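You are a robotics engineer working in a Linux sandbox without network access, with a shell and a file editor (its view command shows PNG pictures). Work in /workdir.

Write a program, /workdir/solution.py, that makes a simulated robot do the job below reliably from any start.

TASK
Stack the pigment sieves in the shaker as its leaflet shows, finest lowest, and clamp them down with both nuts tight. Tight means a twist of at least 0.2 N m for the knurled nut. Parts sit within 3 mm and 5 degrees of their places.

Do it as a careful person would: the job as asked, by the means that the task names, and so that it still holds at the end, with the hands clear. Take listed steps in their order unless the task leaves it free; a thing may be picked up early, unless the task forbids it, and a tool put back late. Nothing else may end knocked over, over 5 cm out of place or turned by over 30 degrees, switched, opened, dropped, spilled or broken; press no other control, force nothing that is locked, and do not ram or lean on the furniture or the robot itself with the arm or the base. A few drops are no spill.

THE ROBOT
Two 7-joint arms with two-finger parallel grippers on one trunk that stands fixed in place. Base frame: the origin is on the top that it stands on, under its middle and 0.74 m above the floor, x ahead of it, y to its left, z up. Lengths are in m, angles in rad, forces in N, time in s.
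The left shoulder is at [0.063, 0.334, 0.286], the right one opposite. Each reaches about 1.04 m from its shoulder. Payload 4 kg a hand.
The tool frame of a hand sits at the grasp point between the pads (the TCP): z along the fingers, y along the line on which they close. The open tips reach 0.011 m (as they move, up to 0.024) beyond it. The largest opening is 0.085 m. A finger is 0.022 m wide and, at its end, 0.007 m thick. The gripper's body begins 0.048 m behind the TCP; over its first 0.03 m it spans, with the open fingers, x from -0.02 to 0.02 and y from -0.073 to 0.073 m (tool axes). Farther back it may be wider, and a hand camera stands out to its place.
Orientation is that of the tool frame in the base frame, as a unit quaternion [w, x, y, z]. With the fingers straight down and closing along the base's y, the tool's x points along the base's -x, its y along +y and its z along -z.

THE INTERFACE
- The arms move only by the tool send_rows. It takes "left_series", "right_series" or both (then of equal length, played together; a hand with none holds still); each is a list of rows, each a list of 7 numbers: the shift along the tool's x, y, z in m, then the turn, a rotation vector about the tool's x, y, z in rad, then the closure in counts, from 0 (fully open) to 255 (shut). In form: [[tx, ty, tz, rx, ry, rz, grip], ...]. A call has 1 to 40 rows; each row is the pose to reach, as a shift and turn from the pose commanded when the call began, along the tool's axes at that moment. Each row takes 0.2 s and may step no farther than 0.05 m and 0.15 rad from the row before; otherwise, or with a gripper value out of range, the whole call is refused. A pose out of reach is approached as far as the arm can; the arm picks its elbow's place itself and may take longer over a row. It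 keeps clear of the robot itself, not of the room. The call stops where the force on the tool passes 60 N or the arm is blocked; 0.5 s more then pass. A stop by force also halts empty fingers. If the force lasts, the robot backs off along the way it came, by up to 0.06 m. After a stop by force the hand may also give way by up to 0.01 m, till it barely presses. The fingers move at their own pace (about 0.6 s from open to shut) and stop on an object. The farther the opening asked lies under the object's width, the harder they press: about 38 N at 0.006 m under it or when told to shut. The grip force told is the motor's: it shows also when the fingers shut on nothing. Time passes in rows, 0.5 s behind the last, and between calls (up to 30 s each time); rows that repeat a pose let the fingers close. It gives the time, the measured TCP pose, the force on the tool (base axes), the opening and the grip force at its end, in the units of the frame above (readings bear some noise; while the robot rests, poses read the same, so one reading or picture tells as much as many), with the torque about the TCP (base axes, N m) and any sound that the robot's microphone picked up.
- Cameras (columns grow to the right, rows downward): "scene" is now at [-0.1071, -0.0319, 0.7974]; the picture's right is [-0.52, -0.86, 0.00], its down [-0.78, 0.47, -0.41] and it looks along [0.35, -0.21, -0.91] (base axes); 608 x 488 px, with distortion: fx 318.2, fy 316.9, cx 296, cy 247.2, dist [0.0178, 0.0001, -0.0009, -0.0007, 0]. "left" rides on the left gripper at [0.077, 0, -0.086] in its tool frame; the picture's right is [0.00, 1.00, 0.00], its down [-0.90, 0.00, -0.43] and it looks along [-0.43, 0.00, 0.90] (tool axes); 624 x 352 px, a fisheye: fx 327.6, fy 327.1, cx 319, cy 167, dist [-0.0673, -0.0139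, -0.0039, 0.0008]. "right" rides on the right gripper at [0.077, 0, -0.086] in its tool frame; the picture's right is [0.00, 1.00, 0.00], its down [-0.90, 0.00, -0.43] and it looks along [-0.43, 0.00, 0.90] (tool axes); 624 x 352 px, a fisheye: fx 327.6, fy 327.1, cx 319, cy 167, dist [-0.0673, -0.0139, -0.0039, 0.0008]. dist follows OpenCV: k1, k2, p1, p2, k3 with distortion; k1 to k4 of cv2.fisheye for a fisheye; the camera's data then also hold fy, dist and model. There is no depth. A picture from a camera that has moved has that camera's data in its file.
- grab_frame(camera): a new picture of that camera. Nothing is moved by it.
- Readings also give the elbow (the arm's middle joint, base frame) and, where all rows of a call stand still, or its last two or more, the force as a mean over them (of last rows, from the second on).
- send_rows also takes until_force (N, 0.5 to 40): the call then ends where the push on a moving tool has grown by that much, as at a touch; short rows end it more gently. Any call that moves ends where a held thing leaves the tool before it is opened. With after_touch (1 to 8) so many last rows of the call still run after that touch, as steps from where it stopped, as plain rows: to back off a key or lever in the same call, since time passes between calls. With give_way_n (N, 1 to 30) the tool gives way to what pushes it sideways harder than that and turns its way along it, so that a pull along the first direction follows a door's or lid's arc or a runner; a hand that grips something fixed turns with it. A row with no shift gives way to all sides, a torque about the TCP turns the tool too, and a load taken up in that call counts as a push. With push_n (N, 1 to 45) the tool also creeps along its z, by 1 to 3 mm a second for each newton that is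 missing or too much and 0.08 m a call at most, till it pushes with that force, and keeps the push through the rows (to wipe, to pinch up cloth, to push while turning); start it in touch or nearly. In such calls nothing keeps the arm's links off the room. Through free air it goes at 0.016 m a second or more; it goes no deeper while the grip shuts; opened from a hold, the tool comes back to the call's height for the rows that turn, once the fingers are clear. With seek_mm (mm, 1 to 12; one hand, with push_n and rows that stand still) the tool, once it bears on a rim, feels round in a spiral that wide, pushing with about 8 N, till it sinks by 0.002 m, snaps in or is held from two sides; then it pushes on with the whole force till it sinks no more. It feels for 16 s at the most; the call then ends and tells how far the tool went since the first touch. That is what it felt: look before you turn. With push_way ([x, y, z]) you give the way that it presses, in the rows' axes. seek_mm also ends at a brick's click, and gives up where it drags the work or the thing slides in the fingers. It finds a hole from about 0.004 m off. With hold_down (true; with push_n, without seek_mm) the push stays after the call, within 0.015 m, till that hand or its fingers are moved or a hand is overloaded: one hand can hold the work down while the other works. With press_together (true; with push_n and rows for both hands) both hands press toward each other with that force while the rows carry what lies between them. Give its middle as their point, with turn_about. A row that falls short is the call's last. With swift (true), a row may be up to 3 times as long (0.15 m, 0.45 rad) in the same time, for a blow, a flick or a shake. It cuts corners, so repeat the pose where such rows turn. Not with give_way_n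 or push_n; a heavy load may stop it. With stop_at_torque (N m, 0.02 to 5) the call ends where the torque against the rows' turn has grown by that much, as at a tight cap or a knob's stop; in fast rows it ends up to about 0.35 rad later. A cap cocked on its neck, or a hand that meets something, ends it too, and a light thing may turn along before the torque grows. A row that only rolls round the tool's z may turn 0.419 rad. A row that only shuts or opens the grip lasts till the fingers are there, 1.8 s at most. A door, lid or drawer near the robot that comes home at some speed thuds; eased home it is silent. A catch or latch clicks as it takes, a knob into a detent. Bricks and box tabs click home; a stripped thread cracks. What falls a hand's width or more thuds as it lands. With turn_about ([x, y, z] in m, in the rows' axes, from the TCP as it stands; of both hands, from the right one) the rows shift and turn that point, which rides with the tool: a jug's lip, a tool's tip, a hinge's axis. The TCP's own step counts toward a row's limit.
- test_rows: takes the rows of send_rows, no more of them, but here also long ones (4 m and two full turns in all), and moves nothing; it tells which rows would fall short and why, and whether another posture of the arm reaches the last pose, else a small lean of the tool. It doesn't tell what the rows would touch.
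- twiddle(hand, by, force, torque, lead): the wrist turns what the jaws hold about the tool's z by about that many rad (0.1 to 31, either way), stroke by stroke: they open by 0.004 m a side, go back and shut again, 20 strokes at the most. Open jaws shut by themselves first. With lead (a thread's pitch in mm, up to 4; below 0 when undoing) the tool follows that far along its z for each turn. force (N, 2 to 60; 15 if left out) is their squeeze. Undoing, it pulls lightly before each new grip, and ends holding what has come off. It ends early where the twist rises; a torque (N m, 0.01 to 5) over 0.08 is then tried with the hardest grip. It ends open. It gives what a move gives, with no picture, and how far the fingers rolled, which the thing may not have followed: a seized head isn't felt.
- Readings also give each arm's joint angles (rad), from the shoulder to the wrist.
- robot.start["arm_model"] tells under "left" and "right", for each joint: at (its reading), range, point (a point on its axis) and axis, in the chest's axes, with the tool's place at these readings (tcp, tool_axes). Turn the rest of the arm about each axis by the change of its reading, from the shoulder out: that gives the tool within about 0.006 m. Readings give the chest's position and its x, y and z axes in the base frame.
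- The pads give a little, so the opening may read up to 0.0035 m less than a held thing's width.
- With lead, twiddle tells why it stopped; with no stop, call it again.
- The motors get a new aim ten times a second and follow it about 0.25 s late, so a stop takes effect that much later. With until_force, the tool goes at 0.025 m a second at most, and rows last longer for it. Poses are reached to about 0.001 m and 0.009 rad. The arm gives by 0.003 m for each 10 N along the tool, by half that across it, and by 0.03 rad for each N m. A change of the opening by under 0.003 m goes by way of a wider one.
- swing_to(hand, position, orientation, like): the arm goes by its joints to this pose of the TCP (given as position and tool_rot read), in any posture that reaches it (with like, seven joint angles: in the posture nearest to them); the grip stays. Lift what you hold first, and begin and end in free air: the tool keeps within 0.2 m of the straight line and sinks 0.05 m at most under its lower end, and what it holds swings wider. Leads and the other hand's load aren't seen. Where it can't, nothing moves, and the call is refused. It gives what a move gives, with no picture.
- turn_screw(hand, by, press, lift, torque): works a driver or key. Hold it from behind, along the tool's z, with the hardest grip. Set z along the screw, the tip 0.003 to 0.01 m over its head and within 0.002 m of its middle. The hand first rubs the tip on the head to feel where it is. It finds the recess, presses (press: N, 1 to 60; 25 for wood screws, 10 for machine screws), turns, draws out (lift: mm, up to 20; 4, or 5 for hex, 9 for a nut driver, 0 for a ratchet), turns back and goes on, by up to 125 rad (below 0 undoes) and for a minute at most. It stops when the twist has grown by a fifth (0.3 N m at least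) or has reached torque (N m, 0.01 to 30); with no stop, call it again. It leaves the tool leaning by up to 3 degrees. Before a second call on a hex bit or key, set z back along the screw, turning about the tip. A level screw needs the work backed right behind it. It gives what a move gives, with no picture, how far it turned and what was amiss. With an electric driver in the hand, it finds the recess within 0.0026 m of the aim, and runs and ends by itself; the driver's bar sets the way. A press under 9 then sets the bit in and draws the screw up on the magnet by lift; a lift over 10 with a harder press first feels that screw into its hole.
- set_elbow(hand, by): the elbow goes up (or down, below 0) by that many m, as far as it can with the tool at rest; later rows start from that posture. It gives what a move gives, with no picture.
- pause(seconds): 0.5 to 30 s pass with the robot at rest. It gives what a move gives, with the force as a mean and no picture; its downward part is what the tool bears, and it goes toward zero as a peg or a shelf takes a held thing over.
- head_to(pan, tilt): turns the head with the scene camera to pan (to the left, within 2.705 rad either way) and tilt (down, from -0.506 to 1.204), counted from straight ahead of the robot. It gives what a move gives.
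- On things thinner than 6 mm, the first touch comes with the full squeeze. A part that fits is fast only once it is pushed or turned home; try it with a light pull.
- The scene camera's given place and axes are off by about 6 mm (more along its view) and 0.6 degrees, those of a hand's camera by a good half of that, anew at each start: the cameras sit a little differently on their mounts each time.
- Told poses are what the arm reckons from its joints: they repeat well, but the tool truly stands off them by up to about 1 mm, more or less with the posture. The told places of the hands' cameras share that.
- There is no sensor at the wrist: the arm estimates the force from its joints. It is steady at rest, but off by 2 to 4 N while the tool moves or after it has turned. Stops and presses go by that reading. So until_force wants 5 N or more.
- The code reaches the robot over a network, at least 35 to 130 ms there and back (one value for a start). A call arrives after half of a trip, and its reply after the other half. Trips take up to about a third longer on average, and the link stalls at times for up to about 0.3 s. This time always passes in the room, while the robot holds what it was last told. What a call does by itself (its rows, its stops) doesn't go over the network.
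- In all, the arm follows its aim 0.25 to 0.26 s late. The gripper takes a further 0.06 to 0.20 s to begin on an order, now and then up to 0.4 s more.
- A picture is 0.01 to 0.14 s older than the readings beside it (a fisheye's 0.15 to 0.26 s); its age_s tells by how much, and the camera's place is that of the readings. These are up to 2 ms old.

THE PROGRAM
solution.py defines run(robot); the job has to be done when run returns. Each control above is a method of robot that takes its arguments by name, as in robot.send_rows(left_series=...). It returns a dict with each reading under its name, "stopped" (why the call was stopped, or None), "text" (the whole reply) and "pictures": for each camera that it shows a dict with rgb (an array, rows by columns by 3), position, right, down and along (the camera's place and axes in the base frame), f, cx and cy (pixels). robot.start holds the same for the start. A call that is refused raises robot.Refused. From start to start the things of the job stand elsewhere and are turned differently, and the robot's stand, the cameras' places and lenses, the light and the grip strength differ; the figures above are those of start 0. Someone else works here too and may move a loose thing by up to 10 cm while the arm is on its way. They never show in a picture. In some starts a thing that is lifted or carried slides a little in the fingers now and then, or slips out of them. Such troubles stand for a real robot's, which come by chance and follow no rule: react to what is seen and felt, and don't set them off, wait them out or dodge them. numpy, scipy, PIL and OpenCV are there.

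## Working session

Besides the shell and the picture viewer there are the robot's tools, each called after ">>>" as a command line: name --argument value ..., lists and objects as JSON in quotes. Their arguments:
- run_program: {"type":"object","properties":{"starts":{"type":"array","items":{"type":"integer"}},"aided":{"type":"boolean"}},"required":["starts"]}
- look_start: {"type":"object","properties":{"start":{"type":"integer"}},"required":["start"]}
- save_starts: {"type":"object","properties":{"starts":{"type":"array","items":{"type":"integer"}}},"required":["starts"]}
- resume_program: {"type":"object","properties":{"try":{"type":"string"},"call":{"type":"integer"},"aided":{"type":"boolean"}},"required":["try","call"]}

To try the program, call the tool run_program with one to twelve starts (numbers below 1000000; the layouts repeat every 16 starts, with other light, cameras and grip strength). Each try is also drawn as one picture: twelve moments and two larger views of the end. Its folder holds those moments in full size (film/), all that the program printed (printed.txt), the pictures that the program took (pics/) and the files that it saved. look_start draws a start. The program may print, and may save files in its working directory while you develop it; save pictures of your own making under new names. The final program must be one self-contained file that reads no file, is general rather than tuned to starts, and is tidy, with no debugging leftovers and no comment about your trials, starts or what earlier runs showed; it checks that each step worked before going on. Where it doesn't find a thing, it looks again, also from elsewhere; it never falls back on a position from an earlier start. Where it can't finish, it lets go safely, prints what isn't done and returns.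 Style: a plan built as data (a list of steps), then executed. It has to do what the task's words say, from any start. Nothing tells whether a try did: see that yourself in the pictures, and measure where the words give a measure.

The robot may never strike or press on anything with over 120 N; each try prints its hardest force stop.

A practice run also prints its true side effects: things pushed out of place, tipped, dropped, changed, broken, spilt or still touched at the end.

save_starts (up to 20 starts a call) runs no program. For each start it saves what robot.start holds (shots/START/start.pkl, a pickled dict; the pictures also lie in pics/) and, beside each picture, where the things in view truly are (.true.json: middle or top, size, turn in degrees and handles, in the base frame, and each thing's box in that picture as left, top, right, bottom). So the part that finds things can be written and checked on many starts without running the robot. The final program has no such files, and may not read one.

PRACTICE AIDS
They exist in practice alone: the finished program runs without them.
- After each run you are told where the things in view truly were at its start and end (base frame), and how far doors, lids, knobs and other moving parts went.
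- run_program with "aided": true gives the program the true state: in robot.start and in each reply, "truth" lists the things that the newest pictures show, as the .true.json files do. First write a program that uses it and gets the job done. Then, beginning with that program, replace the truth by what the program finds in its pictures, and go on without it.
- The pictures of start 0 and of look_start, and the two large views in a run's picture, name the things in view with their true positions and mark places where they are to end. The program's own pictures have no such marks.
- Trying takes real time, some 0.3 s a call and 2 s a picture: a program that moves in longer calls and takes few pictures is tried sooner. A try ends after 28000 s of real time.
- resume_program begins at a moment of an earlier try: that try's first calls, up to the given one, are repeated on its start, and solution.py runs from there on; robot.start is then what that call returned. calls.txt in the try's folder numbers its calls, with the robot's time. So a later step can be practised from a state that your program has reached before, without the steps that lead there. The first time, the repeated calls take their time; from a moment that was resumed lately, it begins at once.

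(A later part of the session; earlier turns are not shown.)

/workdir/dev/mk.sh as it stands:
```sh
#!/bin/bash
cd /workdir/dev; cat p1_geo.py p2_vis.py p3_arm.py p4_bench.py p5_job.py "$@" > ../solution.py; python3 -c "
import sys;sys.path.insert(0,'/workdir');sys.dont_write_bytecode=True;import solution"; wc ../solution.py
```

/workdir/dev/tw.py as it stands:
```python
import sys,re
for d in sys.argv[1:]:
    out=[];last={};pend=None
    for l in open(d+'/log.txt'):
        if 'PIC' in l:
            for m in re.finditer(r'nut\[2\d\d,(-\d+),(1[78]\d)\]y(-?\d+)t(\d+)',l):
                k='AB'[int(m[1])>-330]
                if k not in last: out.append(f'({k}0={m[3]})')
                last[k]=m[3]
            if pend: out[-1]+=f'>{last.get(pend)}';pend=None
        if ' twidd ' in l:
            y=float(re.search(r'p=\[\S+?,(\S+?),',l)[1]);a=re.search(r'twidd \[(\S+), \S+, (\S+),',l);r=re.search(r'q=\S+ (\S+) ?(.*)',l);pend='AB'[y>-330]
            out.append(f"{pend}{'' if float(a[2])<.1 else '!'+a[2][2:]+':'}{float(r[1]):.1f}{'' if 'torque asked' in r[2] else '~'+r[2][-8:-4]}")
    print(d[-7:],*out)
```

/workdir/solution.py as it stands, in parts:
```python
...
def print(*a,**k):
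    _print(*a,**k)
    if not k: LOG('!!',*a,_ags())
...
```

>>> run_program --starts '[73,74,75,76]' --aided true

```text
start 73: the program ran to its end; ended at 1304 s after 473 calls; force stops 0; side effects: none; picture: runs/034_start73/film.png
truly, at the start (base frame, m): catch pan middle [0.206, -0.085, 0.026], turned 90.0 degrees; test sieve middle [0.321, -0.575, 0.026], turned 112.0 degrees; test sieve middle [0.261, -0.19, 0.026], turned 77.0 degrees; test sieve middle [0.241, -0.475, 0.026], turned 103.0 degrees; test sieve middle [0.336, -0.09, 0.026], turned 68.0 degrees; sieve cover middle [0.201, -0.575, 0.026], turned 90.0 degrees; clamp bar middle [0.416, -0.33, 0.023], turned 90.0 degrees; knurled nut middle [0.391, -0.474, 0.017], turned -90.0 degrees; knurled nut middle [0.391, -0.186, 0.017], turned -90.0 degrees; painting t-shirt middle [0.312, -0.774, 0.038], its own corners (two of the hem, then the upper outer ends) [[0.32, -0.854, 0.006], [0.308, -0.782, 0.005], [0.41, -0.725, 0.005], [0.236, -0.829, 0.005]], the middle of its top edge [0.336, -0.687, 0.012], 20% lying open; basket middle [0.321, -0.778, 0.035], turned 0.0 degrees; empty paint tube middle [0.211, 0.098, 0.045], turned 90.0 degrees
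truly, at the end (base frame, m): catch pan middle [0.272, -0.33, 0.037], turned 89.0 degrees; test sieve middle [0.271, -0.33, 0.063], turned 90.0 degrees; test sieve middle [0.272, -0.33, 0.089], turned 88.0 degrees; test sieve middle [0.271, -0.33, 0.115], turned 90.0 degrees; test sieve middle [0.272, -0.33, 0.141], turned 89.0 degrees; sieve cover middle [0.272, -0.33, 0.168], turned 89.0 degrees; clamp bar middle [0.272, -0.33, 0.165], turned 90.0 degrees; knurled nut middle [0.271, -0.389, 0.176], turned 149.0 degrees; knurled nut middle [0.271, -0.269, 0.177], turned -39.0 degrees; sieve shaker base middle [0.271, -0.329, 0.094], turned 90.0 degrees; sieve board middle [0.301, -0.33, 0.01], turned 90.0 degrees; brass nozzle middle [0.211, 0.158, 0.029], turned 90.0 degrees; brass screw cap middle [0.206, 0.44, 0.008], turned -90.0 degrees; palm knob middle [0.211, 0.51, 0.012], turned -90.0 degrees; leaflet middle [-0.112, -0.326, 0.133], turned 93.0 degrees
Could not screw on the first nut: injected prop.
Could not screw on the first nut: injected prop.
Could not screw on the second nut: injected prop.
Could not screw on the second nut: injected prop.
The sieves are stacked and clamped.

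start 74: the program ran to its end; ended at 1609 s after 642 calls; force stops 0; side effects: none; picture: runs/034_start74/film.png
truly, at the start (base frame, m): catch pan middle [0.206, -0.085, 0.026], turned 90.0 degrees; test sieve middle [0.321, -0.575, 0.026], turned 112.0 degrees; test sieve middle [0.261, -0.19, 0.026], turned 77.0 degrees; test sieve middle [0.241, -0.475, 0.026], turned 103.0 degrees; test sieve middle [0.336, -0.09, 0.026], turned 68.0 degrees; sieve cover middle [0.201, -0.575, 0.026], turned 90.0 degrees; clamp bar middle [0.416, -0.33, 0.023], turned 90.0 degrees; knurled nut middle [0.391, -0.474, 0.017], turned -90.0 degrees; knurled nut middle [0.391, -0.186, 0.017], turned -90.0 degrees; painting t-shirt middle [0.312, -0.774, 0.038], its own corners (two of the hem, then the upper outer ends) [[0.32, -0.854, 0.006], [0.308, -0.782, 0.005], [0.41, -0.725, 0.005], [0.236, -0.829, 0.005]], the middle of its top edge [0.336, -0.687, 0.012], 20% lying open; basket middle [0.321, -0.778, 0.035], turned 0.0 degrees; sieve shaker base middle [0.271, -0.33, 0.094], turned 90.0 degrees; sieve board middle [0.301, -0.33, 0.01], turned 90.0 degrees; empty paint tube middle [0.211, 0.098, 0.045], turned 90.0 degrees
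truly, at the end (base frame, m): catch pan middle [0.271, -0.33, 0.037], turned 89.0 degrees; test sieve middle [0.27, -0.33, 0.063], turned 89.0 degrees; test sieve middle [0.27, -0.33, 0.089], turned 89.0 degrees; test sieve middle [0.271, -0.33, 0.115], turned 91.0 degrees; test sieve middle [0.271, -0.331, 0.141], turned 89.0 degrees; sieve cover middle [0.272, -0.331, 0.168], turned 90.0 degrees; clamp bar middle [0.272, -0.33, 0.165], turned 90.0 degrees; knurled nut middle [0.271, -0.39, 0.176], turned 111.0 degrees; knurled nut middle [0.271, -0.27, 0.177], turned -51.0 degrees; sieve shaker base middle [0.271, -0.33, 0.094], turned 90.0 degrees; sieve board middle [0.301, -0.33, 0.01], turned 90.0 degrees; brass nozzle middle [0.211, 0.158, 0.029], turned 90.0 degrees; brass screw cap middle [0.206, 0.44, 0.008], turned -90.0 degrees; palm knob middle [0.211, 0.51, 0.012], turned -90.0 degrees; empty paint tube middle [0.211, 0.098, 0.045], turned 90.0 degrees
Could not fit the 125 um sieve: the 125 um sieve does not sit right in the fingers.
Could not fit the 500 um sieve: it slipped out of the fingers.
Could not fit the cover: it slipped out of the fingers.
Could not screw on the first nut: injected prop.
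Could not screw on the first nut: injected prop.
Could not screw on the first nut: it slipped out of the fingers.
Could not screw on the first nut: the fingers missed the first nut.
Could not screw on the second nut: injected prop.
Could not screw on the second nut: injected prop.
The sieves are stacked and clamped.

start 75: the program ran to its end; ended at 1490 s after 511 calls; force stops 0; side effects: none; picture: runs/034_start75/film.png
truly, at the start (base frame, m): catch pan middle [0.206, -0.085, 0.026], turned 90.0 degrees; test sieve middle [0.321, -0.575, 0.026], turned 112.0 degrees; test sieve middle [0.261, -0.19, 0.026], turned 77.0 degrees; test sieve middle [0.241, -0.475, 0.026], turned 103.0 degrees; test sieve middle [0.336, -0.09, 0.026], turned 68.0 degrees; sieve cover middle [0.201, -0.575, 0.026], turned 90.0 degrees; clamp bar middle [0.416, -0.33, 0.023], turned 90.0 degrees; knurled nut middle [0.391, -0.474, 0.017], turned -90.0 degrees; knurled nut middle [0.391, -0.186, 0.017], turned -90.0 degrees; painting t-shirt middle [0.312, -0.774, 0.038], its own corners (two of the hem, then the upper outer ends) [[0.32, -0.854, 0.006], [0.308, -0.782, 0.005], [0.41, -0.725, 0.005], [0.236, -0.829, 0.005]], the middle of its top edge [0.336, -0.687, 0.012], 20% lying open; basket middle [0.321, -0.778, 0.035], turned 0.0 degrees; empty paint tube middle [0.211, 0.098, 0.045], turned 90.0 degrees
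truly, at the end (base frame, m): catch pan middle [0.272, -0.33, 0.037], turned 89.0 degrees; test sieve middle [0.272, -0.33, 0.063], turned 90.0 degrees; test sieve middle [0.272, -0.33, 0.089], turned 89.0 degrees; test sieve middle [0.272, -0.33, 0.115], turned 89.0 degrees; test sieve middle [0.272, -0.331, 0.141], turned 87.0 degrees; sieve cover middle [0.272, -0.331, 0.168], turned 89.0 degrees; clamp bar middle [0.272, -0.331, 0.165], turned 89.0 degrees; knurled nut middle [0.271, -0.39, 0.176], turned 7.0 degrees; knurled nut middle [0.272, -0.27, 0.177], turned 51.0 degrees; sieve shaker base middle [0.272, -0.33, 0.094], turned 89.0 degrees; sieve board middle [0.301, -0.33, 0.01], turned 90.0 degrees; brass nozzle middle [0.211, 0.158, 0.029], turned 90.0 degrees; brass screw cap middle [0.206, 0.44, 0.008], turned -90.0 degrees; palm knob middle [0.211, 0.51, 0.012], turned -90.0 degrees
Could not fit the 250 um sieve: the fingers missed the 250 um sieve.
Could not screw on the first nut: injected prop.
Could not screw on the first nut: injected prop.
Could not screw on the second nut: injected prop.
Could not screw on the second nut: injected prop.
The sieves are stacked and clamped.

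start 76: the program ran to its end; ended at 1397 s after 472 calls; force stops 0; side effects: none; picture: runs/034_start76/film.png
truly, at the start (base frame, m): catch pan middle [0.206, -0.085, 0.026], turned 90.0 degrees; test sieve middle [0.321, -0.575, 0.026], turned 112.0 degrees; test sieve middle [0.261, -0.19, 0.026], turned 77.0 degrees; test sieve middle [0.241, -0.475, 0.026], turned 103.0 degrees; test sieve middle [0.336, -0.09, 0.026], turned 68.0 degrees; sieve cover middle [0.201, -0.575, 0.026], turned 90.0 degrees; clamp bar middle [0.416, -0.33, 0.023], turned 90.0 degrees; knurled nut middle [0.391, -0.474, 0.017], turned -90.0 degrees; knurled nut middle [0.391, -0.186, 0.017], turned -90.0 degrees; painting t-shirt middle [0.312, -0.774, 0.038], its own corners (two of the hem, then the upper outer ends) [[0.32, -0.854, 0.006], [0.308, -0.782, 0.005], [0.41, -0.725, 0.005], [0.236, -0.829, 0.005]], the middle of its top edge [0.336, -0.687, 0.012], 20% lying open; basket middle [0.321, -0.778, 0.035], turned 0.0 degrees; sieve board middle [0.301, -0.33, 0.01], turned 90.0 degrees; sieve shaker base middle [0.271, -0.33, 0.094], turned 90.0 degrees; empty paint tube middle [0.211, 0.098, 0.045], turned 90.0 degrees
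truly, at the end (base frame, m): catch pan middle [0.271, -0.33, 0.037], turned 90.0 degrees; test sieve middle [0.272, -0.329, 0.063], turned 91.0 degrees; test sieve middle [0.272, -0.33, 0.089], turned 91.0 degrees; test sieve middle [0.272, -0.329, 0.115], turned 90.0 degrees; test sieve middle [0.272, -0.329, 0.141], turned 89.0 degrees; sieve cover middle [0.272, -0.33, 0.168], turned 90.0 degrees; clamp bar middle [0.272, -0.33, 0.165], turned 90.0 degrees; knurled nut middle [0.271, -0.389, 0.176], turned -116.0 degrees; knurled nut middle [0.271, -0.269, 0.177], turned -39.0 degrees; sieve shaker base middle [0.271, -0.329, 0.094], turned 90.0 degrees; sieve board middle [0.301, -0.33, 0.01], turned 90.0 degrees; brass nozzle middle [0.211, 0.158, 0.029], turned 90.0 degrees; brass screw cap middle [0.206, 0.44, 0.008], turned -90.0 degrees; palm knob middle [0.211, 0.51, 0.012], turned -90.0 degrees; empty paint tube middle [0.211, 0.098, 0.045], turned 90.0 degrees
Could not screw on the first nut: injected prop.
Could not screw on the first nut: injected prop.
Could not screw on the second nut: injected prop.
Could not screw on the second nut: injected prop.
The sieves are stacked and clamped.
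```

```bash
cd /workdir/dev; mkdir -p bak6 && cp p*.py bak6/; python3 - <<'E'
import re,glob
for R in sorted(glob.glob('../runs/034_*')):
    out=[];tr='?'
    for i,l in enumerate(open(R+'/log.txt')):
        if i<100: continue
        m=re.findall(r'nut\[\d+,-\d+,(\d\d)\]y\S*t(\d+)',l)
        if m and 'PIC' in l: tr=m[-1][1]
        if l.startswith('## inject'): out.append('|')
        m=re.match(r'  find \w+ nut \S*t(\d+)',l)
        if m: out.append(f'{tr}:{m[1]}')
        if re.match(r'  confirm \w+ nut False',l): out.append('x')
        if l.startswith('!! Could') and 'nut' in l and 'inject' not in l: out.append('!')
    print(R[-7:],*out)
E
python3 tw.py ../runs/034_* | cut -c1-260; ./mk.sh; awk 'length>120' ../solution.py
```

```text
start73 | 0:0 | 0:0 | 0:0 | 180:180 90:90 0:0
start74 | 48:48 0:0 | 0:0 ! 134:149 x 134:149 x 134:90 ! x 0:180 90:90 0:0 | 0:0 | 0:0
start75 | 0:0 | 0:0 | 0:0 | 90:90 90:90 0:0
start76 | 0:0 | 0:0 | 0:0 | 90:90 0:0
start73 (A0=-32) A15.0~>-162 A14.7~>82 (B0=-68) B15.0~>153 B15.0~>19 B2.7~>-132 A!15:9.4>-140 A!4:3.1>150 A!4:0.0>150 B!15:3.9>38 B!4:2.6>-39 B!4:0.2>-39 A!3:0.0>149
start74 (A0=-68) A15.0~>152 A14.7~>37 (B0=-81) B15.0~>152 B15.0~>18 B2.7~>-131 A!15:9.4>176 A!4:2.1>111 A!4:0.0>111 B!15:2.8>42 B!4:2.0>-52 B!4:0.8>-51 A!3:0.0>111
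start75 (A0=176) A15.0~>37 A14.7~>-84 (B0=23) B15.0~>-116 B15.0~>108 B2.7~>-41 A!15:9.5>80 A!4:3.1>7 A!4:4.0~>8 A!4:3.5>8 A!3:0.2>8 B!15:2.3>-163 B!4:4.0~>52 B!4:4.0~>52 B!4:4.0~>51 B!3:0.2>51 A!3:0.2>8
start76 (A0=56) A15.0~>-72 A14.7~>173 (B0=-67) B15.0~>153 B15.0~>18 B2.7~>-133 A!15:9.4>-49 A!4:3.3>-116 A!4:0.0>-116 B!15:2.7>77 B!4:2.6>-38 B!4:2.6>-38 B!4:2.5>-39 B!3:0.2>-39 A!3:0.0>-116
 1346  8014 65816 ../solution.py
```

>>> run_program --starts '[110,111,112,113,114,115,116,117,118,119,120,121]'

```text
start 110: the program ran to its end; ended at 945 s after 316 calls; force stops 0; side effects: none; picture: runs/035_start110/film.png
truly, at the start (base frame, m): catch pan middle [0.206, -0.085, 0.026], turned 90.0 degrees; test sieve middle [0.321, -0.575, 0.026], turned 112.0 degrees; test sieve middle [0.261, -0.19, 0.026], turned 77.0 degrees; test sieve middle [0.241, -0.475, 0.026], turned 103.0 degrees; test sieve middle [0.336, -0.09, 0.026], turned 68.0 degrees; sieve cover middle [0.201, -0.575, 0.026], turned 90.0 degrees; clamp bar middle [0.416, -0.33, 0.023], turned 90.0 degrees; knurled nut middle [0.391, -0.474, 0.017], turned -90.0 degrees; knurled nut middle [0.391, -0.186, 0.017], turned -90.0 degrees; sieve shaker base middle [0.271, -0.33, 0.094], turned 90.0 degrees; sieve board middle [0.301, -0.33, 0.01], turned 90.0 degrees; empty paint tube middle [0.211, 0.098, 0.045], turned 90.0 degrees; painting t-shirt middle [0.312, -0.774, 0.038], its own corners (two of the hem, then the upper outer ends) [[0.32, -0.854, 0.006], [0.308, -0.782, 0.005], [0.41, -0.725, 0.005], [0.236, -0.829, 0.005]], the middle of its top edge [0.336, -0.687, 0.012], 20% lying open
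truly, at the end (base frame, m): catch pan middle [0.271, -0.33, 0.037], turned 90.0 degrees; test sieve middle [0.272, -0.329, 0.063], turned 90.0 degrees; test sieve middle [0.271, -0.33, 0.089], turned 90.0 degrees; test sieve middle [0.272, -0.33, 0.115], turned 90.0 degrees; test sieve middle [0.272, -0.33, 0.141], turned 89.0 degrees; sieve cover middle [0.272, -0.331, 0.168], turned 90.0 degrees; clamp bar middle [0.272, -0.33, 0.165], turned 90.0 degrees; knurled nut middle [0.271, -0.389, 0.176], turned 100.0 degrees; knurled nut middle [0.271, -0.269, 0.177], turned -58.0 degrees; sieve shaker base middle [0.271, -0.329, 0.094], turned 90.0 degrees; sieve board middle [0.301, -0.33, 0.01], turned 90.0 degrees; brass nozzle middle [0.211, 0.158, 0.029], turned 90.0 degrees; brass screw cap middle [0.206, 0.44, 0.008], turned -90.0 degrees; leaflet middle [-0.102, -0.335, 0.133], turned 91.0 degrees
The sieves are stacked and clamped.

start 111: the program ran to its end; ended at 1149 s after 360 calls; force stops 0; side effects: none; picture: runs/035_start111/film.png
truly, at the start (base frame, m): catch pan middle [0.206, -0.085, 0.026], turned 90.0 degrees; test sieve middle [0.321, -0.575, 0.026], turned 112.0 degrees; test sieve middle [0.261, -0.19, 0.026], turned 77.0 degrees; test sieve middle [0.241, -0.475, 0.026], turned 103.0 degrees; test sieve middle [0.336, -0.09, 0.026], turned 68.0 degrees; sieve cover middle [0.201, -0.575, 0.026], turned 90.0 degrees; clamp bar middle [0.416, -0.33, 0.023], turned 90.0 degrees; knurled nut middle [0.391, -0.474, 0.017], turned -90.0 degrees; knurled nut middle [0.391, -0.186, 0.017], turned -90.0 degrees; painting t-shirt middle [0.312, -0.774, 0.038], its own corners (two of the hem, then the upper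 outer ends) [[0.32, -0.854, 0.006], [0.308, -0.782, 0.005], [0.41, -0.725, 0.005], [0.236, -0.829, 0.005]], the middle of its top edge [0.336, -0.687, 0.012], 20% lying open; basket middle [0.321, -0.778, 0.035], turned 0.0 degrees; sieve shaker base middle [0.271, -0.33, 0.094], turned 90.0 degrees; sieve board middle [0.301, -0.33, 0.01], turned 90.0 degrees; empty paint tube middle [0.211, 0.098, 0.045], turned 90.0 degrees
truly, at the end (base frame, m): catch pan middle [0.271, -0.33, 0.037], turned 88.0 degrees; test sieve middle [0.271, -0.33, 0.063], turned 90.0 degrees; test sieve middle [0.271, -0.33, 0.089], turned 90.0 degrees; test sieve middle [0.271, -0.33, 0.115], turned 89.0 degrees; test sieve middle [0.271, -0.331, 0.141], turned 89.0 degrees; sieve cover middle [0.271, -0.331, 0.168], turned 89.0 degrees; clamp bar middle [0.272, -0.331, 0.165], turned 89.0 degrees; knurled nut middle [0.27, -0.39, 0.176], turned 98.0 degrees; knurled nut middle [0.272, -0.27, 0.177], turned -62.0 degrees; sieve shaker base middle [0.271, -0.33, 0.094], turned 89.0 degrees; sieve board middle [0.301, -0.33, 0.01], turned 90.0 degrees; brass nozzle middle [0.211, 0.158, 0.029], turned 90.0 degrees; brass screw cap middle [0.206, 0.44, 0.008], turned -90.0 degrees; palm knob middle [0.211, 0.51, 0.012], turned -90.0 degrees
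The sieves are stacked and clamped.

start 112: the program ran to its end; ended at 1025 s after 347 calls; force stops 0; side effects: none; picture: runs/035_start112/film.png
truly, at the start (base frame, m): catch pan middle [0.206, -0.085, 0.026], turned 90.0 degrees; test sieve middle [0.321, -0.575, 0.026], turned 112.0 degrees; test sieve middle [0.261, -0.19, 0.026], turned 77.0 degrees; test sieve middle [0.241, -0.475, 0.026], turned 103.0 degrees; test sieve middle [0.336, -0.09, 0.026], turned 68.0 degrees; sieve cover middle [0.201, -0.575, 0.026], turned 90.0 degrees; clamp bar middle [0.416, -0.33, 0.023], turned 90.0 degrees; knurled nut middle [0.391, -0.474, 0.017], turned -90.0 degrees; knurled nut middle [0.391, -0.186, 0.017], turned -90.0 degrees; sieve shaker base middle [0.271, -0.33, 0.094], turned 90.0 degrees; sieve board middle [0.301, -0.33, 0.01], turned 90.0 degrees; empty paint tube middle [0.211, 0.098, 0.045], turned 90.0 degrees; painting t-shirt middle [0.312, -0.774, 0.038], its own corners (two of the hem, then the upper outer ends) [[0.32, -0.854, 0.006], [0.308, -0.782, 0.005], [0.41, -0.725, 0.005], [0.236, -0.829, 0.005]], the middle of its top edge [0.336, -0.687, 0.012], 20% lying open
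truly, at the end (base frame, m): catch pan middle [0.272, -0.33, 0.038], turned 89.0 degrees; test sieve middle [0.271, -0.33, 0.063], turned 89.0 degrees; test sieve middle [0.272, -0.33, 0.089], turned 89.0 degrees; test sieve middle [0.271, -0.33, 0.115], turned 89.0 degrees; test sieve middle [0.272, -0.33, 0.141], turned 88.0 degrees; sieve cover middle [0.272, -0.331, 0.168], turned 90.0 degrees; clamp bar middle [0.271, -0.33, 0.165], turned 90.0 degrees; knurled nut middle [0.27, -0.39, 0.176], turned 127.0 degrees; knurled nut middle [0.271, -0.27, 0.177], turned -63.0 degrees; sieve shaker base middle [0.271, -0.33, 0.094], turned 90.0 degrees; sieve board middle [0.301, -0.33, 0.01], turned 90.0 degrees; brass nozzle middle [0.211, 0.158, 0.029], turned 90.0 degrees; brass screw cap middle [0.206, 0.44, 0.008], turned -90.0 degrees; palm knob middle [0.211, 0.51, 0.012], turned -90.0 degrees
Could not screw on the second nut: the fingers missed the second nut.
The sieves are stacked and clamped.

start 113: the program ran to its end; ended at 1136 s after 344 calls; force stops 0; side effects: none; picture: runs/035_start113/film.png
truly, at the start (base frame, m): catch pan middle [0.206, -0.085, 0.026], turned 90.0 degrees; test sieve middle [0.321, -0.575, 0.026], turned 112.0 degrees; test sieve middle [0.261, -0.19, 0.026], turned 77.0 degrees; test sieve middle [0.241, -0.475, 0.026], turned 103.0 degrees; test sieve middle [0.336, -0.09, 0.026], turned 68.0 degrees; sieve cover middle [0.201, -0.575, 0.026], turned 90.0 degrees; clamp bar middle [0.416, -0.33, 0.023], turned 90.0 degrees; knurled nut middle [0.391, -0.474, 0.017], turned -90.0 degrees; knurled nut middle [0.391, -0.186, 0.017], turned -90.0 degrees; sieve shaker base middle [0.271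, -0.33, 0.094], turned 90.0 degrees; sieve board middle [0.301, -0.33, 0.01], turned 90.0 degrees; painting t-shirt middle [0.312, -0.774, 0.038], its own corners (two of the hem, then the upper outer ends) [[0.32, -0.854, 0.006], [0.308, -0.782, 0.005], [0.41, -0.725, 0.005], [0.236, -0.829, 0.005]], the middle of its top edge [0.336, -0.687, 0.012], 20% lying open; basket middle [0.321, -0.778, 0.035], turned 0.0 degrees; empty paint tube middle [0.211, 0.098, 0.045], turned 90.0 degrees
truly, at the end (base frame, m): catch pan middle [0.272, -0.33, 0.037], turned 89.0 degrees; test sieve middle [0.272, -0.33, 0.063], turned 89.0 degrees; test sieve middle [0.272, -0.33, 0.089], turned 90.0 degrees; test sieve middle [0.272, -0.33, 0.115], turned 89.0 degrees; test sieve middle [0.272, -0.33, 0.141], turned 88.0 degrees; sieve cover middle [0.272, -0.331, 0.168], turned 89.0 degrees; clamp bar middle [0.272, -0.331, 0.165], turned 90.0 degrees; knurled nut middle [0.271, -0.39, 0.176], turned 97.0 degrees; knurled nut middle [0.272, -0.27, 0.177], turned -62.0 degrees; sieve shaker base middle [0.272, -0.33, 0.094], turned 90.0 degrees; sieve board middle [0.301, -0.33, 0.01], turned 90.0 degrees; brass nozzle middle [0.211, 0.158, 0.029], turned 90.0 degrees; brass screw cap middle [0.206, 0.44, 0.008], turned -90.0 degrees; palm knob middle [0.211, 0.51, 0.012], turned -90.0 degrees
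The sieves are stacked and clamped.

start 114: the program ran to its end; ended at 1200 s after 378 calls; force stops 0; side effects: none; picture: runs/035_start114/film.png
truly, at the start (base frame, m): catch pan middle [0.206, -0.085, 0.026], turned 90.0 degrees; test sieve middle [0.321, -0.575, 0.026], turned 112.0 degrees; test sieve middle [0.261, -0.19, 0.026], turned 77.0 degrees; test sieve middle [0.241, -0.475, 0.026], turned 103.0 degrees; test sieve middle [0.336, -0.09, 0.026], turned 68.0 degrees; sieve cover middle [0.201, -0.575, 0.026], turned 90.0 degrees; clamp bar middle [0.416, -0.33, 0.023], turned 90.0 degrees; knurled nut middle [0.391, -0.474, 0.017], turned -90.0 degrees; knurled nut middle [0.391, -0.186, 0.017], turned -90.0 degrees; painting t-shirt middle [0.312, -0.774, 0.038], its own corners (two of the hem, then the upper outer ends) [[0.32, -0.854, 0.006], [0.308, -0.782, 0.005], [0.41, -0.725, 0.005], [0.236, -0.829, 0.005]], the middle of its top edge [0.336, -0.687, 0.012], 20% lying open; basket middle [0.321, -0.778, 0.035], turned 0.0 degrees; empty paint tube middle [0.211, 0.098, 0.045], turned 90.0 degrees; sieve shaker base middle [0.271, -0.33, 0.094], turned 90.0 degrees
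truly, at the end (base frame, m): catch pan middle [0.271, -0.33, 0.037], turned 90.0 degrees; test sieve middle [0.272, -0.329, 0.063], turned 89.0 degrees; test sieve middle [0.272, -0.33, 0.089], turned 89.0 degrees; test sieve middle [0.271, -0.33, 0.115], turned 89.0 degrees; test sieve middle [0.271, -0.329, 0.141], turned 88.0 degrees; sieve cover middle [0.272, -0.33, 0.168], turned 90.0 degrees; clamp bar middle [0.272, -0.331, 0.165], turned 90.0 degrees; knurled nut middle [0.271, -0.39, 0.176], turned 91.0 degrees; knurled nut middle [0.272, -0.27, 0.177], turned -61.0 degrees; sieve shaker base middle [0.271, -0.33, 0.094], turned 90.0 degrees; sieve board middle [0.301, -0.33, 0.01], turned 90.0 degrees; brass nozzle middle [0.211, 0.158, 0.029], turned 90.0 degrees; brass screw cap middle [0.206, 0.44, 0.008], turned -90.0 degrees; palm knob middle [0.211, 0.51, 0.012], turned -90.0 degrees; leaflet middle [-0.114, -0.297, 0.133], turned 85.0 degrees
Could not fit the 125 um sieve: the 125 um sieve does not sit right in the fingers.
The sieves are stacked and clamped.

start 115: the program ran to its end; ended at 971 s after 341 calls; force stops 0; side effects: none; picture: runs/035_start115/film.png
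truly, at the start (base frame, m): catch pan middle [0.206, -0.085, 0.026], turned 90.0 degrees; test sieve middle [0.321, -0.575, 0.026], turned 112.0 degrees; test sieve middle [0.261, -0.19, 0.026], turned 77.0 degrees; test sieve middle [0.241, -0.475, 0.026], turned 103.0 degrees; test sieve middle [0.336, -0.09, 0.026], turned 68.0 degrees; sieve cover middle [0.201, -0.575, 0.026], turned 90.0 degrees; clamp bar middle [0.416, -0.33, 0.023], turned 90.0 degrees; knurled nut middle [0.391, -0.474, 0.017], turned -90.0 degrees; knurled nut middle [0.391, -0.186, 0.017], turned -90.0 degrees; sieve shaker base middle [0.271, -0.33, 0.094], turned 90.0 degrees; sieve board middle [0.301, -0.33, 0.01], turned 90.0 degrees; painting t-shirt middle [0.312, -0.774, 0.038], its own corners (two of the hem, then the upper outer ends) [[0.32, -0.854, 0.006], [0.308, -0.782, 0.005], [0.41, -0.725, 0.005], [0.236, -0.829, 0.005]], the middle of its top edge [0.336, -0.687, 0.012], 20% lying open; basket middle [0.321, -0.778, 0.035], turned 0.0 degrees; empty paint tube middle [0.211, 0.098, 0.045], turned 90.0 degrees; brass nozzle middle [0.211, 0.158, 0.029], turned 90.0 degrees
truly, at the end (base frame, m): catch pan middle [0.272, -0.33, 0.037], turned 90.0 degrees; test sieve middle [0.271, -0.33, 0.063], turned 90.0 degrees; test sieve middle [0.271, -0.331, 0.089], turned 90.0 degrees; test sieve middle [0.271, -0.33, 0.115], turned 90.0 degrees; test sieve middle [0.271, -0.331, 0.141], turned 90.0 degrees; sieve cover middle [0.272, -0.331, 0.168], turned 90.0 degrees; clamp bar middle [0.272, -0.331, 0.165], turned 90.0 degrees; knurled nut middle [0.271, -0.39, 0.176], turned 109.0 degrees; knurled nut middle [0.271, -0.27, 0.177], turned -61.0 degrees; sieve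 shaker base middle [0.271, -0.33, 0.094], turned 90.0 degrees; sieve board middle [0.301, -0.33, 0.01], turned 90.0 degrees; brass nozzle middle [0.211, 0.158, 0.029], turned 90.0 degrees; brass screw cap middle [0.206, 0.44, 0.008], turned -90.0 degrees; palm knob middle [0.211, 0.51, 0.012], turned -90.0 degrees
Could not fit the clamp bar: it slipped out of the fingers.
The sieves are stacked and clamped.

start 116: the program ran to its end; ended at 1247 s after 413 calls; force stops 0; side effects: none; picture: runs/035_start116/film.png
truly, at the start (base frame, m): catch pan middle [0.206, -0.085, 0.026], turned 90.0 degrees; test sieve middle [0.321, -0.575, 0.026], turned 112.0 degrees; test sieve middle [0.261, -0.19, 0.026], turned 77.0 degrees; test sieve middle [0.241, -0.475, 0.026], turned 103.0 degrees; test sieve middle [0.336, -0.09, 0.026], turned 68.0 degrees; sieve cover middle [0.201, -0.575, 0.026], turned 90.0 degrees; clamp bar middle [0.416, -0.33, 0.023], turned 90.0 degrees; knurled nut middle [0.391, -0.474, 0.017], turned -90.0 degrees; knurled nut middle [0.391, -0.186, 0.017], turned -90.0 degrees; painting t-shirt middle [0.312, -0.774, 0.038], its own corners (two of the hem, then the upper outer ends) [[0.32, -0.854, 0.006], [0.308, -0.782, 0.005], [0.41, -0.725, 0.005], [0.236, -0.829, 0.005]], the middle of its top edge [0.336, -0.687, 0.012], 20% lying open; sieve shaker base middle [0.271, -0.33, 0.094], turned 90.0 degrees; sieve board middle [0.301, -0.33, 0.01], turned 90.0 degrees; basket middle [0.321, -0.778, 0.035], turned 0.0 degrees; empty paint tube middle [0.211, 0.098, 0.045], turned 90.0 degrees
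truly, at the end (base frame, m): catch pan middle [0.272, -0.329, 0.037], turned 89.0 degrees; test sieve middle [0.272, -0.33, 0.063], turned 89.0 degrees; test sieve middle [0.272, -0.33, 0.089], turned 89.0 degrees; test sieve middle [0.272, -0.33, 0.115], turned 89.0 degrees; test sieve middle [0.271, -0.331, 0.141], turned 89.0 degrees; sieve cover middle [0.272, -0.331, 0.168], turned 93.0 degrees; clamp bar middle [0.272, -0.331, 0.165], turned 89.0 degrees; knurled nut middle [0.271, -0.39, 0.176], turned 90.0 degrees; knurled nut middle [0.272, -0.27, 0.177], turned -69.0 degrees; sieve shaker base middle [0.271, -0.33, 0.094], turned 89.0 degrees; sieve board middle [0.301, -0.33, 0.01], turned 90.0 degrees; brass nozzle middle [0.211, 0.158, 0.029], turned 90.0 degrees; brass screw cap middle [0.206, 0.44, 0.008], turned -90.0 degrees
Could not fit the 125 um sieve: the 125 um sieve does not sit right in the fingers.
Could not fit the 1000 um sieve: it slipped out of the fingers.
The sieves are stacked and clamped.

start 117: the program ran to its end; ended at 1107 s after 353 calls; force stops 0; side effects: none; picture: runs/035_start117/film.png
truly, at the start (base frame, m): catch pan middle [0.206, -0.085, 0.026], turned 90.0 degrees; test sieve middle [0.321, -0.575, 0.026], turned 112.0 degrees; test sieve middle [0.261, -0.19, 0.026], turned 77.0 degrees; test sieve middle [0.241, -0.475, 0.026], turned 103.0 degrees; test sieve middle [0.336, -0.09, 0.026], turned 68.0 degrees; sieve cover middle [0.201, -0.575, 0.026], turned 90.0 degrees; clamp bar middle [0.416, -0.33, 0.023], turned 90.0 degrees; knurled nut middle [0.391, -0.474, 0.017], turned -90.0 degrees; knurled nut middle [0.391, -0.186, 0.017], turned -90.0 degrees; painting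 t-shirt middle [0.312, -0.774, 0.038], its own corners (two of the hem, then the upper outer ends) [[0.32, -0.854, 0.006], [0.308, -0.782, 0.005], [0.41, -0.725, 0.005], [0.236, -0.829, 0.005]], the middle of its top edge [0.336, -0.687, 0.012], 20% lying open; basket middle [0.321, -0.778, 0.035], turned 0.0 degrees; sieve shaker base middle [0.271, -0.33, 0.094], turned 90.0 degrees; sieve board middle [0.301, -0.33, 0.01], turned 90.0 degrees; empty paint tube middle [0.211, 0.098, 0.045], turned 90.0 degrees; brass nozzle middle [0.211, 0.158, 0.029], turned 90.0 degrees
truly, at the end (base frame, m): catch pan middle [0.271, -0.33, 0.037], turned 89.0 degrees; test sieve middle [0.272, -0.33, 0.063], turned 89.0 degrees; test sieve middle [0.272, -0.33, 0.089], turned 88.0 degrees; test sieve middle [0.272, -0.331, 0.115], turned 89.0 degrees; test sieve middle [0.272, -0.331, 0.141], turned 87.0 degrees; sieve cover middle [0.272, -0.331, 0.168], turned 90.0 degrees; clamp bar middle [0.272, -0.331, 0.165], turned 89.0 degrees; knurled nut middle [0.271, -0.39, 0.176], turned 40.0 degrees; knurled nut middle [0.272, -0.27, 0.177], turned -61.0 degrees; sieve shaker base middle [0.271, -0.33, 0.094], turned 89.0 degrees; sieve board middle [0.301, -0.33, 0.01], turned 90.0 degrees; brass nozzle middle [0.211, 0.158, 0.029], turned 90.0 degrees; brass screw cap middle [0.206, 0.44, 0.008], turned -90.0 degrees; palm knob middle [0.211, 0.51, 0.012], turned -90.0 degrees
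The sieves are stacked and clamped.

start 118: the program ran to its end; ended at 999 s after 333 calls; force stops 0; side effects: none; picture: runs/035_start118/film.png
truly, at the start (base frame, m): catch pan middle [0.206, -0.085, 0.026], turned 90.0 degrees; test sieve middle [0.321, -0.575, 0.026], turned 112.0 degrees; test sieve middle [0.261, -0.19, 0.026], turned 77.0 degrees; test sieve middle [0.241, -0.475, 0.026], turned 103.0 degrees; test sieve middle [0.336, -0.09, 0.026], turned 68.0 degrees; sieve cover middle [0.201, -0.575, 0.026], turned 90.0 degrees; clamp bar middle [0.416, -0.33, 0.023], turned 90.0 degrees; knurled nut middle [0.391, -0.474, 0.017], turned -90.0 degrees; knurled nut middle [0.391, -0.186, 0.017], turned -90.0 degrees; painting t-shirt middle [0.312, -0.774, 0.038], its own corners (two of the hem, then the upper outer ends) [[0.32, -0.854, 0.006], [0.308, -0.782, 0.005], [0.41, -0.725, 0.005], [0.236, -0.829, 0.005]], the middle of its top edge [0.336, -0.687, 0.012], 20% lying open; basket middle [0.321, -0.778, 0.035], turned 0.0 degrees; sieve shaker base middle [0.271, -0.33, 0.094], turned 90.0 degrees; sieve board middle [0.301, -0.33, 0.01], turned 90.0 degrees; empty paint tube middle [0.211, 0.098, 0.045], turned 90.0 degrees
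truly, at the end (base frame, m): catch pan middle [0.272, -0.33, 0.037], turned 105.0 degrees; test sieve middle [0.271, -0.33, 0.063], turned 90.0 degrees; test sieve middle [0.271, -0.33, 0.089], turned 88.0 degrees; test sieve middle [0.27, -0.33, 0.115], turned 90.0 degrees; test sieve middle [0.271, -0.331, 0.141], turned 89.0 degrees; sieve cover middle [0.271, -0.33, 0.168], turned 90.0 degrees; clamp bar middle [0.272, -0.331, 0.165], turned 90.0 degrees; knurled nut middle [0.271, -0.39, 0.176], turned 96.0 degrees; knurled nut middle [0.271, -0.27, 0.177], turned -61.0 degrees; sieve shaker base middle [0.271, -0.33, 0.094], turned 90.0 degrees; sieve board middle [0.301, -0.33, 0.01], turned 90.0 degrees; brass nozzle middle [0.211, 0.158, 0.029], turned 90.0 degrees; brass screw cap middle [0.206, 0.44, 0.008], turned -90.0 degrees; palm knob middle [0.211, 0.51, 0.012], turned -90.0 degrees
The sieves are stacked and clamped.

start 119: the program ran to its end; ended at 1027 s after 344 calls; force stops 0; side effects: none; picture: runs/035_start119/film.png
truly, at the start (base frame, m): catch pan middle [0.206, -0.085, 0.026], turned 90.0 degrees; test sieve middle [0.321, -0.575, 0.026], turned 112.0 degrees; test sieve middle [0.261, -0.19, 0.026], turned 77.0 degrees; test sieve middle [0.241, -0.475, 0.026], turned 103.0 degrees; test sieve middle [0.336, -0.09, 0.026], turned 68.0 degrees; sieve cover middle [0.201, -0.575, 0.026], turned 90.0 degrees; clamp bar middle [0.416, -0.33, 0.023], turned 90.0 degrees; knurled nut middle [0.391, -0.474, 0.017], turned -90.0 degrees; knurled nut middle [0.391, -0.186, 0.017], turned -90.0 degrees; painting t-shirt middle [0.312, -0.774, 0.038], its own corners (two of the hem, then the upper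 outer ends) [[0.32, -0.854, 0.006], [0.308, -0.782, 0.005], [0.41, -0.725, 0.005], [0.236, -0.829, 0.005]], the middle of its top edge [0.336, -0.687, 0.012], 20% lying open; basket middle [0.321, -0.778, 0.035], turned 0.0 degrees; empty paint tube middle [0.211, 0.098, 0.045], turned 90.0 degrees; sieve board middle [0.301, -0.33, 0.01], turned 90.0 degrees; sieve shaker base middle [0.271, -0.33, 0.094], turned 90.0 degrees; brass nozzle middle [0.211, 0.158, 0.029], turned 90.0 degrees
truly, at the end (base frame, m): catch pan middle [0.271, -0.33, 0.037], turned 89.0 degrees; test sieve middle [0.271, -0.331, 0.063], turned 90.0 degrees; test sieve middle [0.271, -0.33, 0.089], turned 89.0 degrees; test sieve middle [0.271, -0.33, 0.115], turned 89.0 degrees; test sieve middle [0.271, -0.331, 0.141], turned 89.0 degrees; sieve cover middle [0.271, -0.33, 0.168], turned 89.0 degrees; clamp bar middle [0.272, -0.33, 0.165], turned 90.0 degrees; knurled nut middle [0.271, -0.39, 0.176], turned 90.0 degrees; knurled nut middle [0.271, -0.27, 0.177], turned -60.0 degrees; sieve shaker base middle [0.271, -0.33, 0.094], turned 90.0 degrees; sieve board middle [0.301, -0.33, 0.01], turned 90.0 degrees; brass nozzle middle [0.211, 0.158, 0.029], turned 90.0 degrees; brass screw cap middle [0.206, 0.44, 0.008], turned -90.0 degrees; palm knob middle [0.211, 0.51, 0.012], turned -90.0 degrees
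Could not fit the 500 um sieve: the fingers met something.
The sieves are stacked and clamped.

start 120: the program ran to its end; ended at 1400 s after 455 calls; force stops 0; side effects: none; picture: runs/035_start120/film.png
truly, at the start (base frame, m): catch pan middle [0.206, -0.085, 0.026], turned 90.0 degrees; test sieve middle [0.321, -0.575, 0.026], turned 112.0 degrees; test sieve middle [0.261, -0.19, 0.026], turned 77.0 degrees; test sieve middle [0.241, -0.475, 0.026], turned 103.0 degrees; test sieve middle [0.336, -0.09, 0.026], turned 68.0 degrees; sieve cover middle [0.201, -0.575, 0.026], turned 90.0 degrees; clamp bar middle [0.416, -0.33, 0.023], turned 90.0 degrees; knurled nut middle [0.391, -0.474, 0.017], turned -90.0 degrees; knurled nut middle [0.391, -0.186, 0.017], turned -90.0 degrees; painting t-shirt middle [0.312, -0.774, 0.038], its own corners (two of the hem, then the upper outer ends) [[0.32, -0.854, 0.006], [0.308, -0.782, 0.005], [0.41, -0.725, 0.005], [0.236, -0.829, 0.005]], the middle of its top edge [0.336, -0.687, 0.012], 20% lying open; basket middle [0.321, -0.778, 0.035], turned 0.0 degrees; sieve shaker base middle [0.271, -0.33, 0.094], turned 90.0 degrees; sieve board middle [0.301, -0.33, 0.01], turned 90.0 degrees; empty paint tube middle [0.211, 0.098, 0.045], turned 90.0 degrees
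truly, at the end (base frame, m): catch pan middle [0.272, -0.33, 0.038], turned 90.0 degrees; test sieve middle [0.272, -0.33, 0.063], turned 90.0 degrees; test sieve middle [0.272, -0.33, 0.089], turned 95.0 degrees; test sieve middle [0.271, -0.33, 0.115], turned 90.0 degrees; test sieve middle [0.272, -0.33, 0.141], turned 88.0 degrees; sieve cover middle [0.272, -0.331, 0.168], turned 94.0 degrees; clamp bar middle [0.272, -0.33, 0.165], turned 90.0 degrees; knurled nut middle [0.271, -0.39, 0.176], turned 87.0 degrees; knurled nut middle [0.271, -0.27, 0.177], turned -62.0 degrees; sieve shaker base middle [0.271, -0.33, 0.094], turned 90.0 degrees; sieve board middle [0.301, -0.33, 0.01], turned 90.0 degrees; brass nozzle middle [0.211, 0.158, 0.029], turned 90.0 degrees; brass screw cap middle [0.206, 0.44, 0.008], turned -90.0 degrees; palm knob middle [0.211, 0.51, 0.012], turned -90.0 degrees; leaflet middle [-0.115, -0.343, 0.133], turned 91.0 degrees
Could not fit the 250 um sieve: the fingers missed the 250 um sieve.
Could not fit the 250 um sieve: it slipped out of the fingers.
Could not fit the cover: it slipped out of the fingers.
The sieves are stacked and clamped.

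start 121: the program ran to its end; ended at 962 s after 311 calls; force stops 0; side effects: none; picture: runs/035_start121/film.png
truly, at the start (base frame, m): catch pan middle [0.206, -0.085, 0.026], turned 90.0 degrees; test sieve middle [0.321, -0.575, 0.026], turned 112.0 degrees; test sieve middle [0.261, -0.19, 0.026], turned 77.0 degrees; test sieve middle [0.241, -0.475, 0.026], turned 103.0 degrees; test sieve middle [0.336, -0.09, 0.026], turned 68.0 degrees; sieve cover middle [0.201, -0.575, 0.026], turned 90.0 degrees; clamp bar middle [0.416, -0.33, 0.023], turned 90.0 degrees; knurled nut middle [0.391, -0.474, 0.017], turned -90.0 degrees; knurled nut middle [0.391, -0.186, 0.017], turned -90.0 degrees; painting t-shirt middle [0.312, -0.774, 0.038], its own corners (two of the hem, then the upper outer ends) [[0.32, -0.854, 0.006], [0.308, -0.782, 0.005], [0.41, -0.725, 0.005], [0.236, -0.829, 0.005]], the middle of its top edge [0.336, -0.687, 0.012], 20% lying open; basket middle [0.321, -0.778, 0.035], turned 0.0 degrees; sieve shaker base middle [0.271, -0.33, 0.094], turned 90.0 degrees; sieve board middle [0.301, -0.33, 0.01], turned 90.0 degrees; empty paint tube middle [0.211, 0.098, 0.045], turned 90.0 degrees
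truly, at the end (base frame, m): catch pan middle [0.271, -0.33, 0.037], turned 89.0 degrees; test sieve middle [0.271, -0.331, 0.063], turned 90.0 degrees; test sieve middle [0.271, -0.331, 0.089], turned 89.0 degrees; test sieve middle [0.271, -0.331, 0.115], turned 89.0 degrees; test sieve middle [0.271, -0.332, 0.141], turned 88.0 degrees; sieve cover middle [0.271, -0.332, 0.168], turned 89.0 degrees; clamp bar middle [0.272, -0.331, 0.165], turned 90.0 degrees; knurled nut middle [0.271, -0.39, 0.176], turned 113.0 degrees; knurled nut middle [0.271, -0.27, 0.177], turned -61.0 degrees; sieve shaker base middle [0.271, -0.33, 0.094], turned 90.0 degrees; sieve board middle [0.301, -0.33, 0.01], turned 90.0 degrees; brass nozzle middle [0.211, 0.158, 0.029], turned 90.0 degrees; brass screw cap middle [0.206, 0.44, 0.008], turned -90.0 degrees; leaflet middle [-0.112, -0.326, 0.133], turned 93.0 degrees
The sieves are stacked and clamped.
```

```bash
cd /workdir; ls -la solution.py; wc -l solution.py; ls runs | tail -15; ls runs/035_start120; sed -n 1,120p solution.py
```

```text
-rw-r--r-- 1 agent agent 65816 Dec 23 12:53 solution.py
1346 solution.py
034_start74
034_start75
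034_start76
035_start110
035_start111
035_start112
035_start113
035_start114
035_start115
035_start116
035_start117
035_start118
035_start119
035_start120
035_start121
calls.txt
film
film.png
pics
printed.txt
solution.py
"""Stack the pigment sieves in their shaker and clamp them down with the two knurled nuts.

The order is the leaflet's: catch pan, the sieves from the finest to the coarsest, cover, clamp
bar, nuts. One hand does the work. Its camera finds each part by fitting the part's known outline
to the edges in a picture; it does so right before each grasp, in the hand, and after letting go.

Lengths are in m and angles in rad. A pose is a 4 x 4 matrix in the base frame.
"""
from collections import namedtuple
from dataclasses import dataclass
from itertools import product

import cv2
import numpy as np
from scipy.spatial.transform import Rotation

MM = 0.001
DEG = np.pi / 180
UP = np.array([0.0, 0.0, 1.0])


# ---------------------------------------------------------------------------------- poses

def pose(position=(0, 0, 0), turn=(0, 0, 0)):
    """The pose with this position and rotation vector."""
    matrix = np.eye(4)
    matrix[:3, :3] = Rotation.from_rotvec(turn).as_matrix()
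    matrix[:3, 3] = position
    return matrix


def apply(matrix, points):
    return np.asarray(points, float) @ matrix[:3, :3].T + matrix[:3, 3]


def moved_to(matrix, position):
    return pose(np.asarray(position) - matrix[:3, 3]) @ matrix


def raised(matrix, by):
    return pose(by * UP) @ matrix


def at_height(matrix, z):
    return raised(matrix, z - matrix[2, 3])


def heading(angle):
    return np.array([np.cos(angle), np.sin(angle), 0.0])


def bearing(vector):
    return np.arctan2(vector[1], vector[0])


def wrapped(angle, period=2 * np.pi):
    return (angle + period / 2) % period - period / 2


def tilt_of(matrix):
    return np.arccos(np.clip(matrix[2, 2], -1, 1))


def turn_of(matrix):
    return Rotation.from_matrix(matrix[:3, :3]).as_rotvec()


def apart(a, b):
    """The distance between two poses as seen from above."""
    return norm(a[:2, 3] - b[:2, 3])


inverse = np.linalg.inv
norm = np.linalg.norm


class Prism(namedtuple("Prism", "z0 z1 r hx hy x y", defaults=(0, 0, 0, 0, 0))):
    """An upright solid from z0 to z1: the rectangle of half sides hx, hy at x, y, grown by r."""

    def loop(self, z):
        """Points round the solid at this height."""
        count = 48 if self.r else 4
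        angles = (np.arange(count) + 0.5) * 2 * np.pi / count
        c, s = np.cos(angles), np.sin(angles)
        return np.column_stack([self.x + self.hx * np.sign(c) + self.r * c,
                                self.y + self.hy * np.sign(s) + self.r * s, np.full(count, z)])

    def corners(self):
        return np.vstack([self.loop(self.z0), self.loop(self.z1)])

    def filling(self):
        """Points throughout the solid, no more than 8 mm apart."""
        corners = self.corners()
        ticks = [np.linspace(a, b, 2 + int((b - a) / 0.008)) for a, b in zip(corners.min(0), corners.max(0))]
        grid = np.stack(np.meshgrid(*ticks), -1).reshape(-1, 3)
        return np.vstack([corners, grid[self.distance(grid) < 2 * MM]])

    def bevelled(self, across, down):
        """Two solids whose hull is this one with its upper and lower edges taken off."""
        return [self._replace(z0=self.z0 + down, z1=self.z1 - down), self._replace(r=self.r - across)]

    def distance(self, points):
        """How far the points are from the solid; negative inside it."""
        q = np.abs(points[..., :2] - [self.x, self.y]) - [self.hx, self.hy]
        side = norm(np.maximum(q, 0), axis=-1) + np.minimum(q.max(-1), 0) - self.r
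        end = np.maximum(self.z0 - points[..., 2], points[..., 2] - self.z1)
        return np.hypot(np.maximum(side, 0), np.maximum(end, 0)) + np.minimum(np.maximum(side, end), 0)


# ---------------------------------------------------------------------------------- the kit

BOARD_Z = 0.009             # top of the board on which the kit lies
POST_X = 0.060              # the posts stand this far from the shaker's middle
POST_TOP = 0.1695
PITCH = 1.25 * MM           # of the posts' thread
NUT_TRAVEL = 6.5 * MM       # from the top of its post down to the bar

# A colour: a measure made of the logarithms of red, green and blue that is higher on the thing
# than beside it, and the drop of that measure which counts as a clear edge.
COLOURS = {
```

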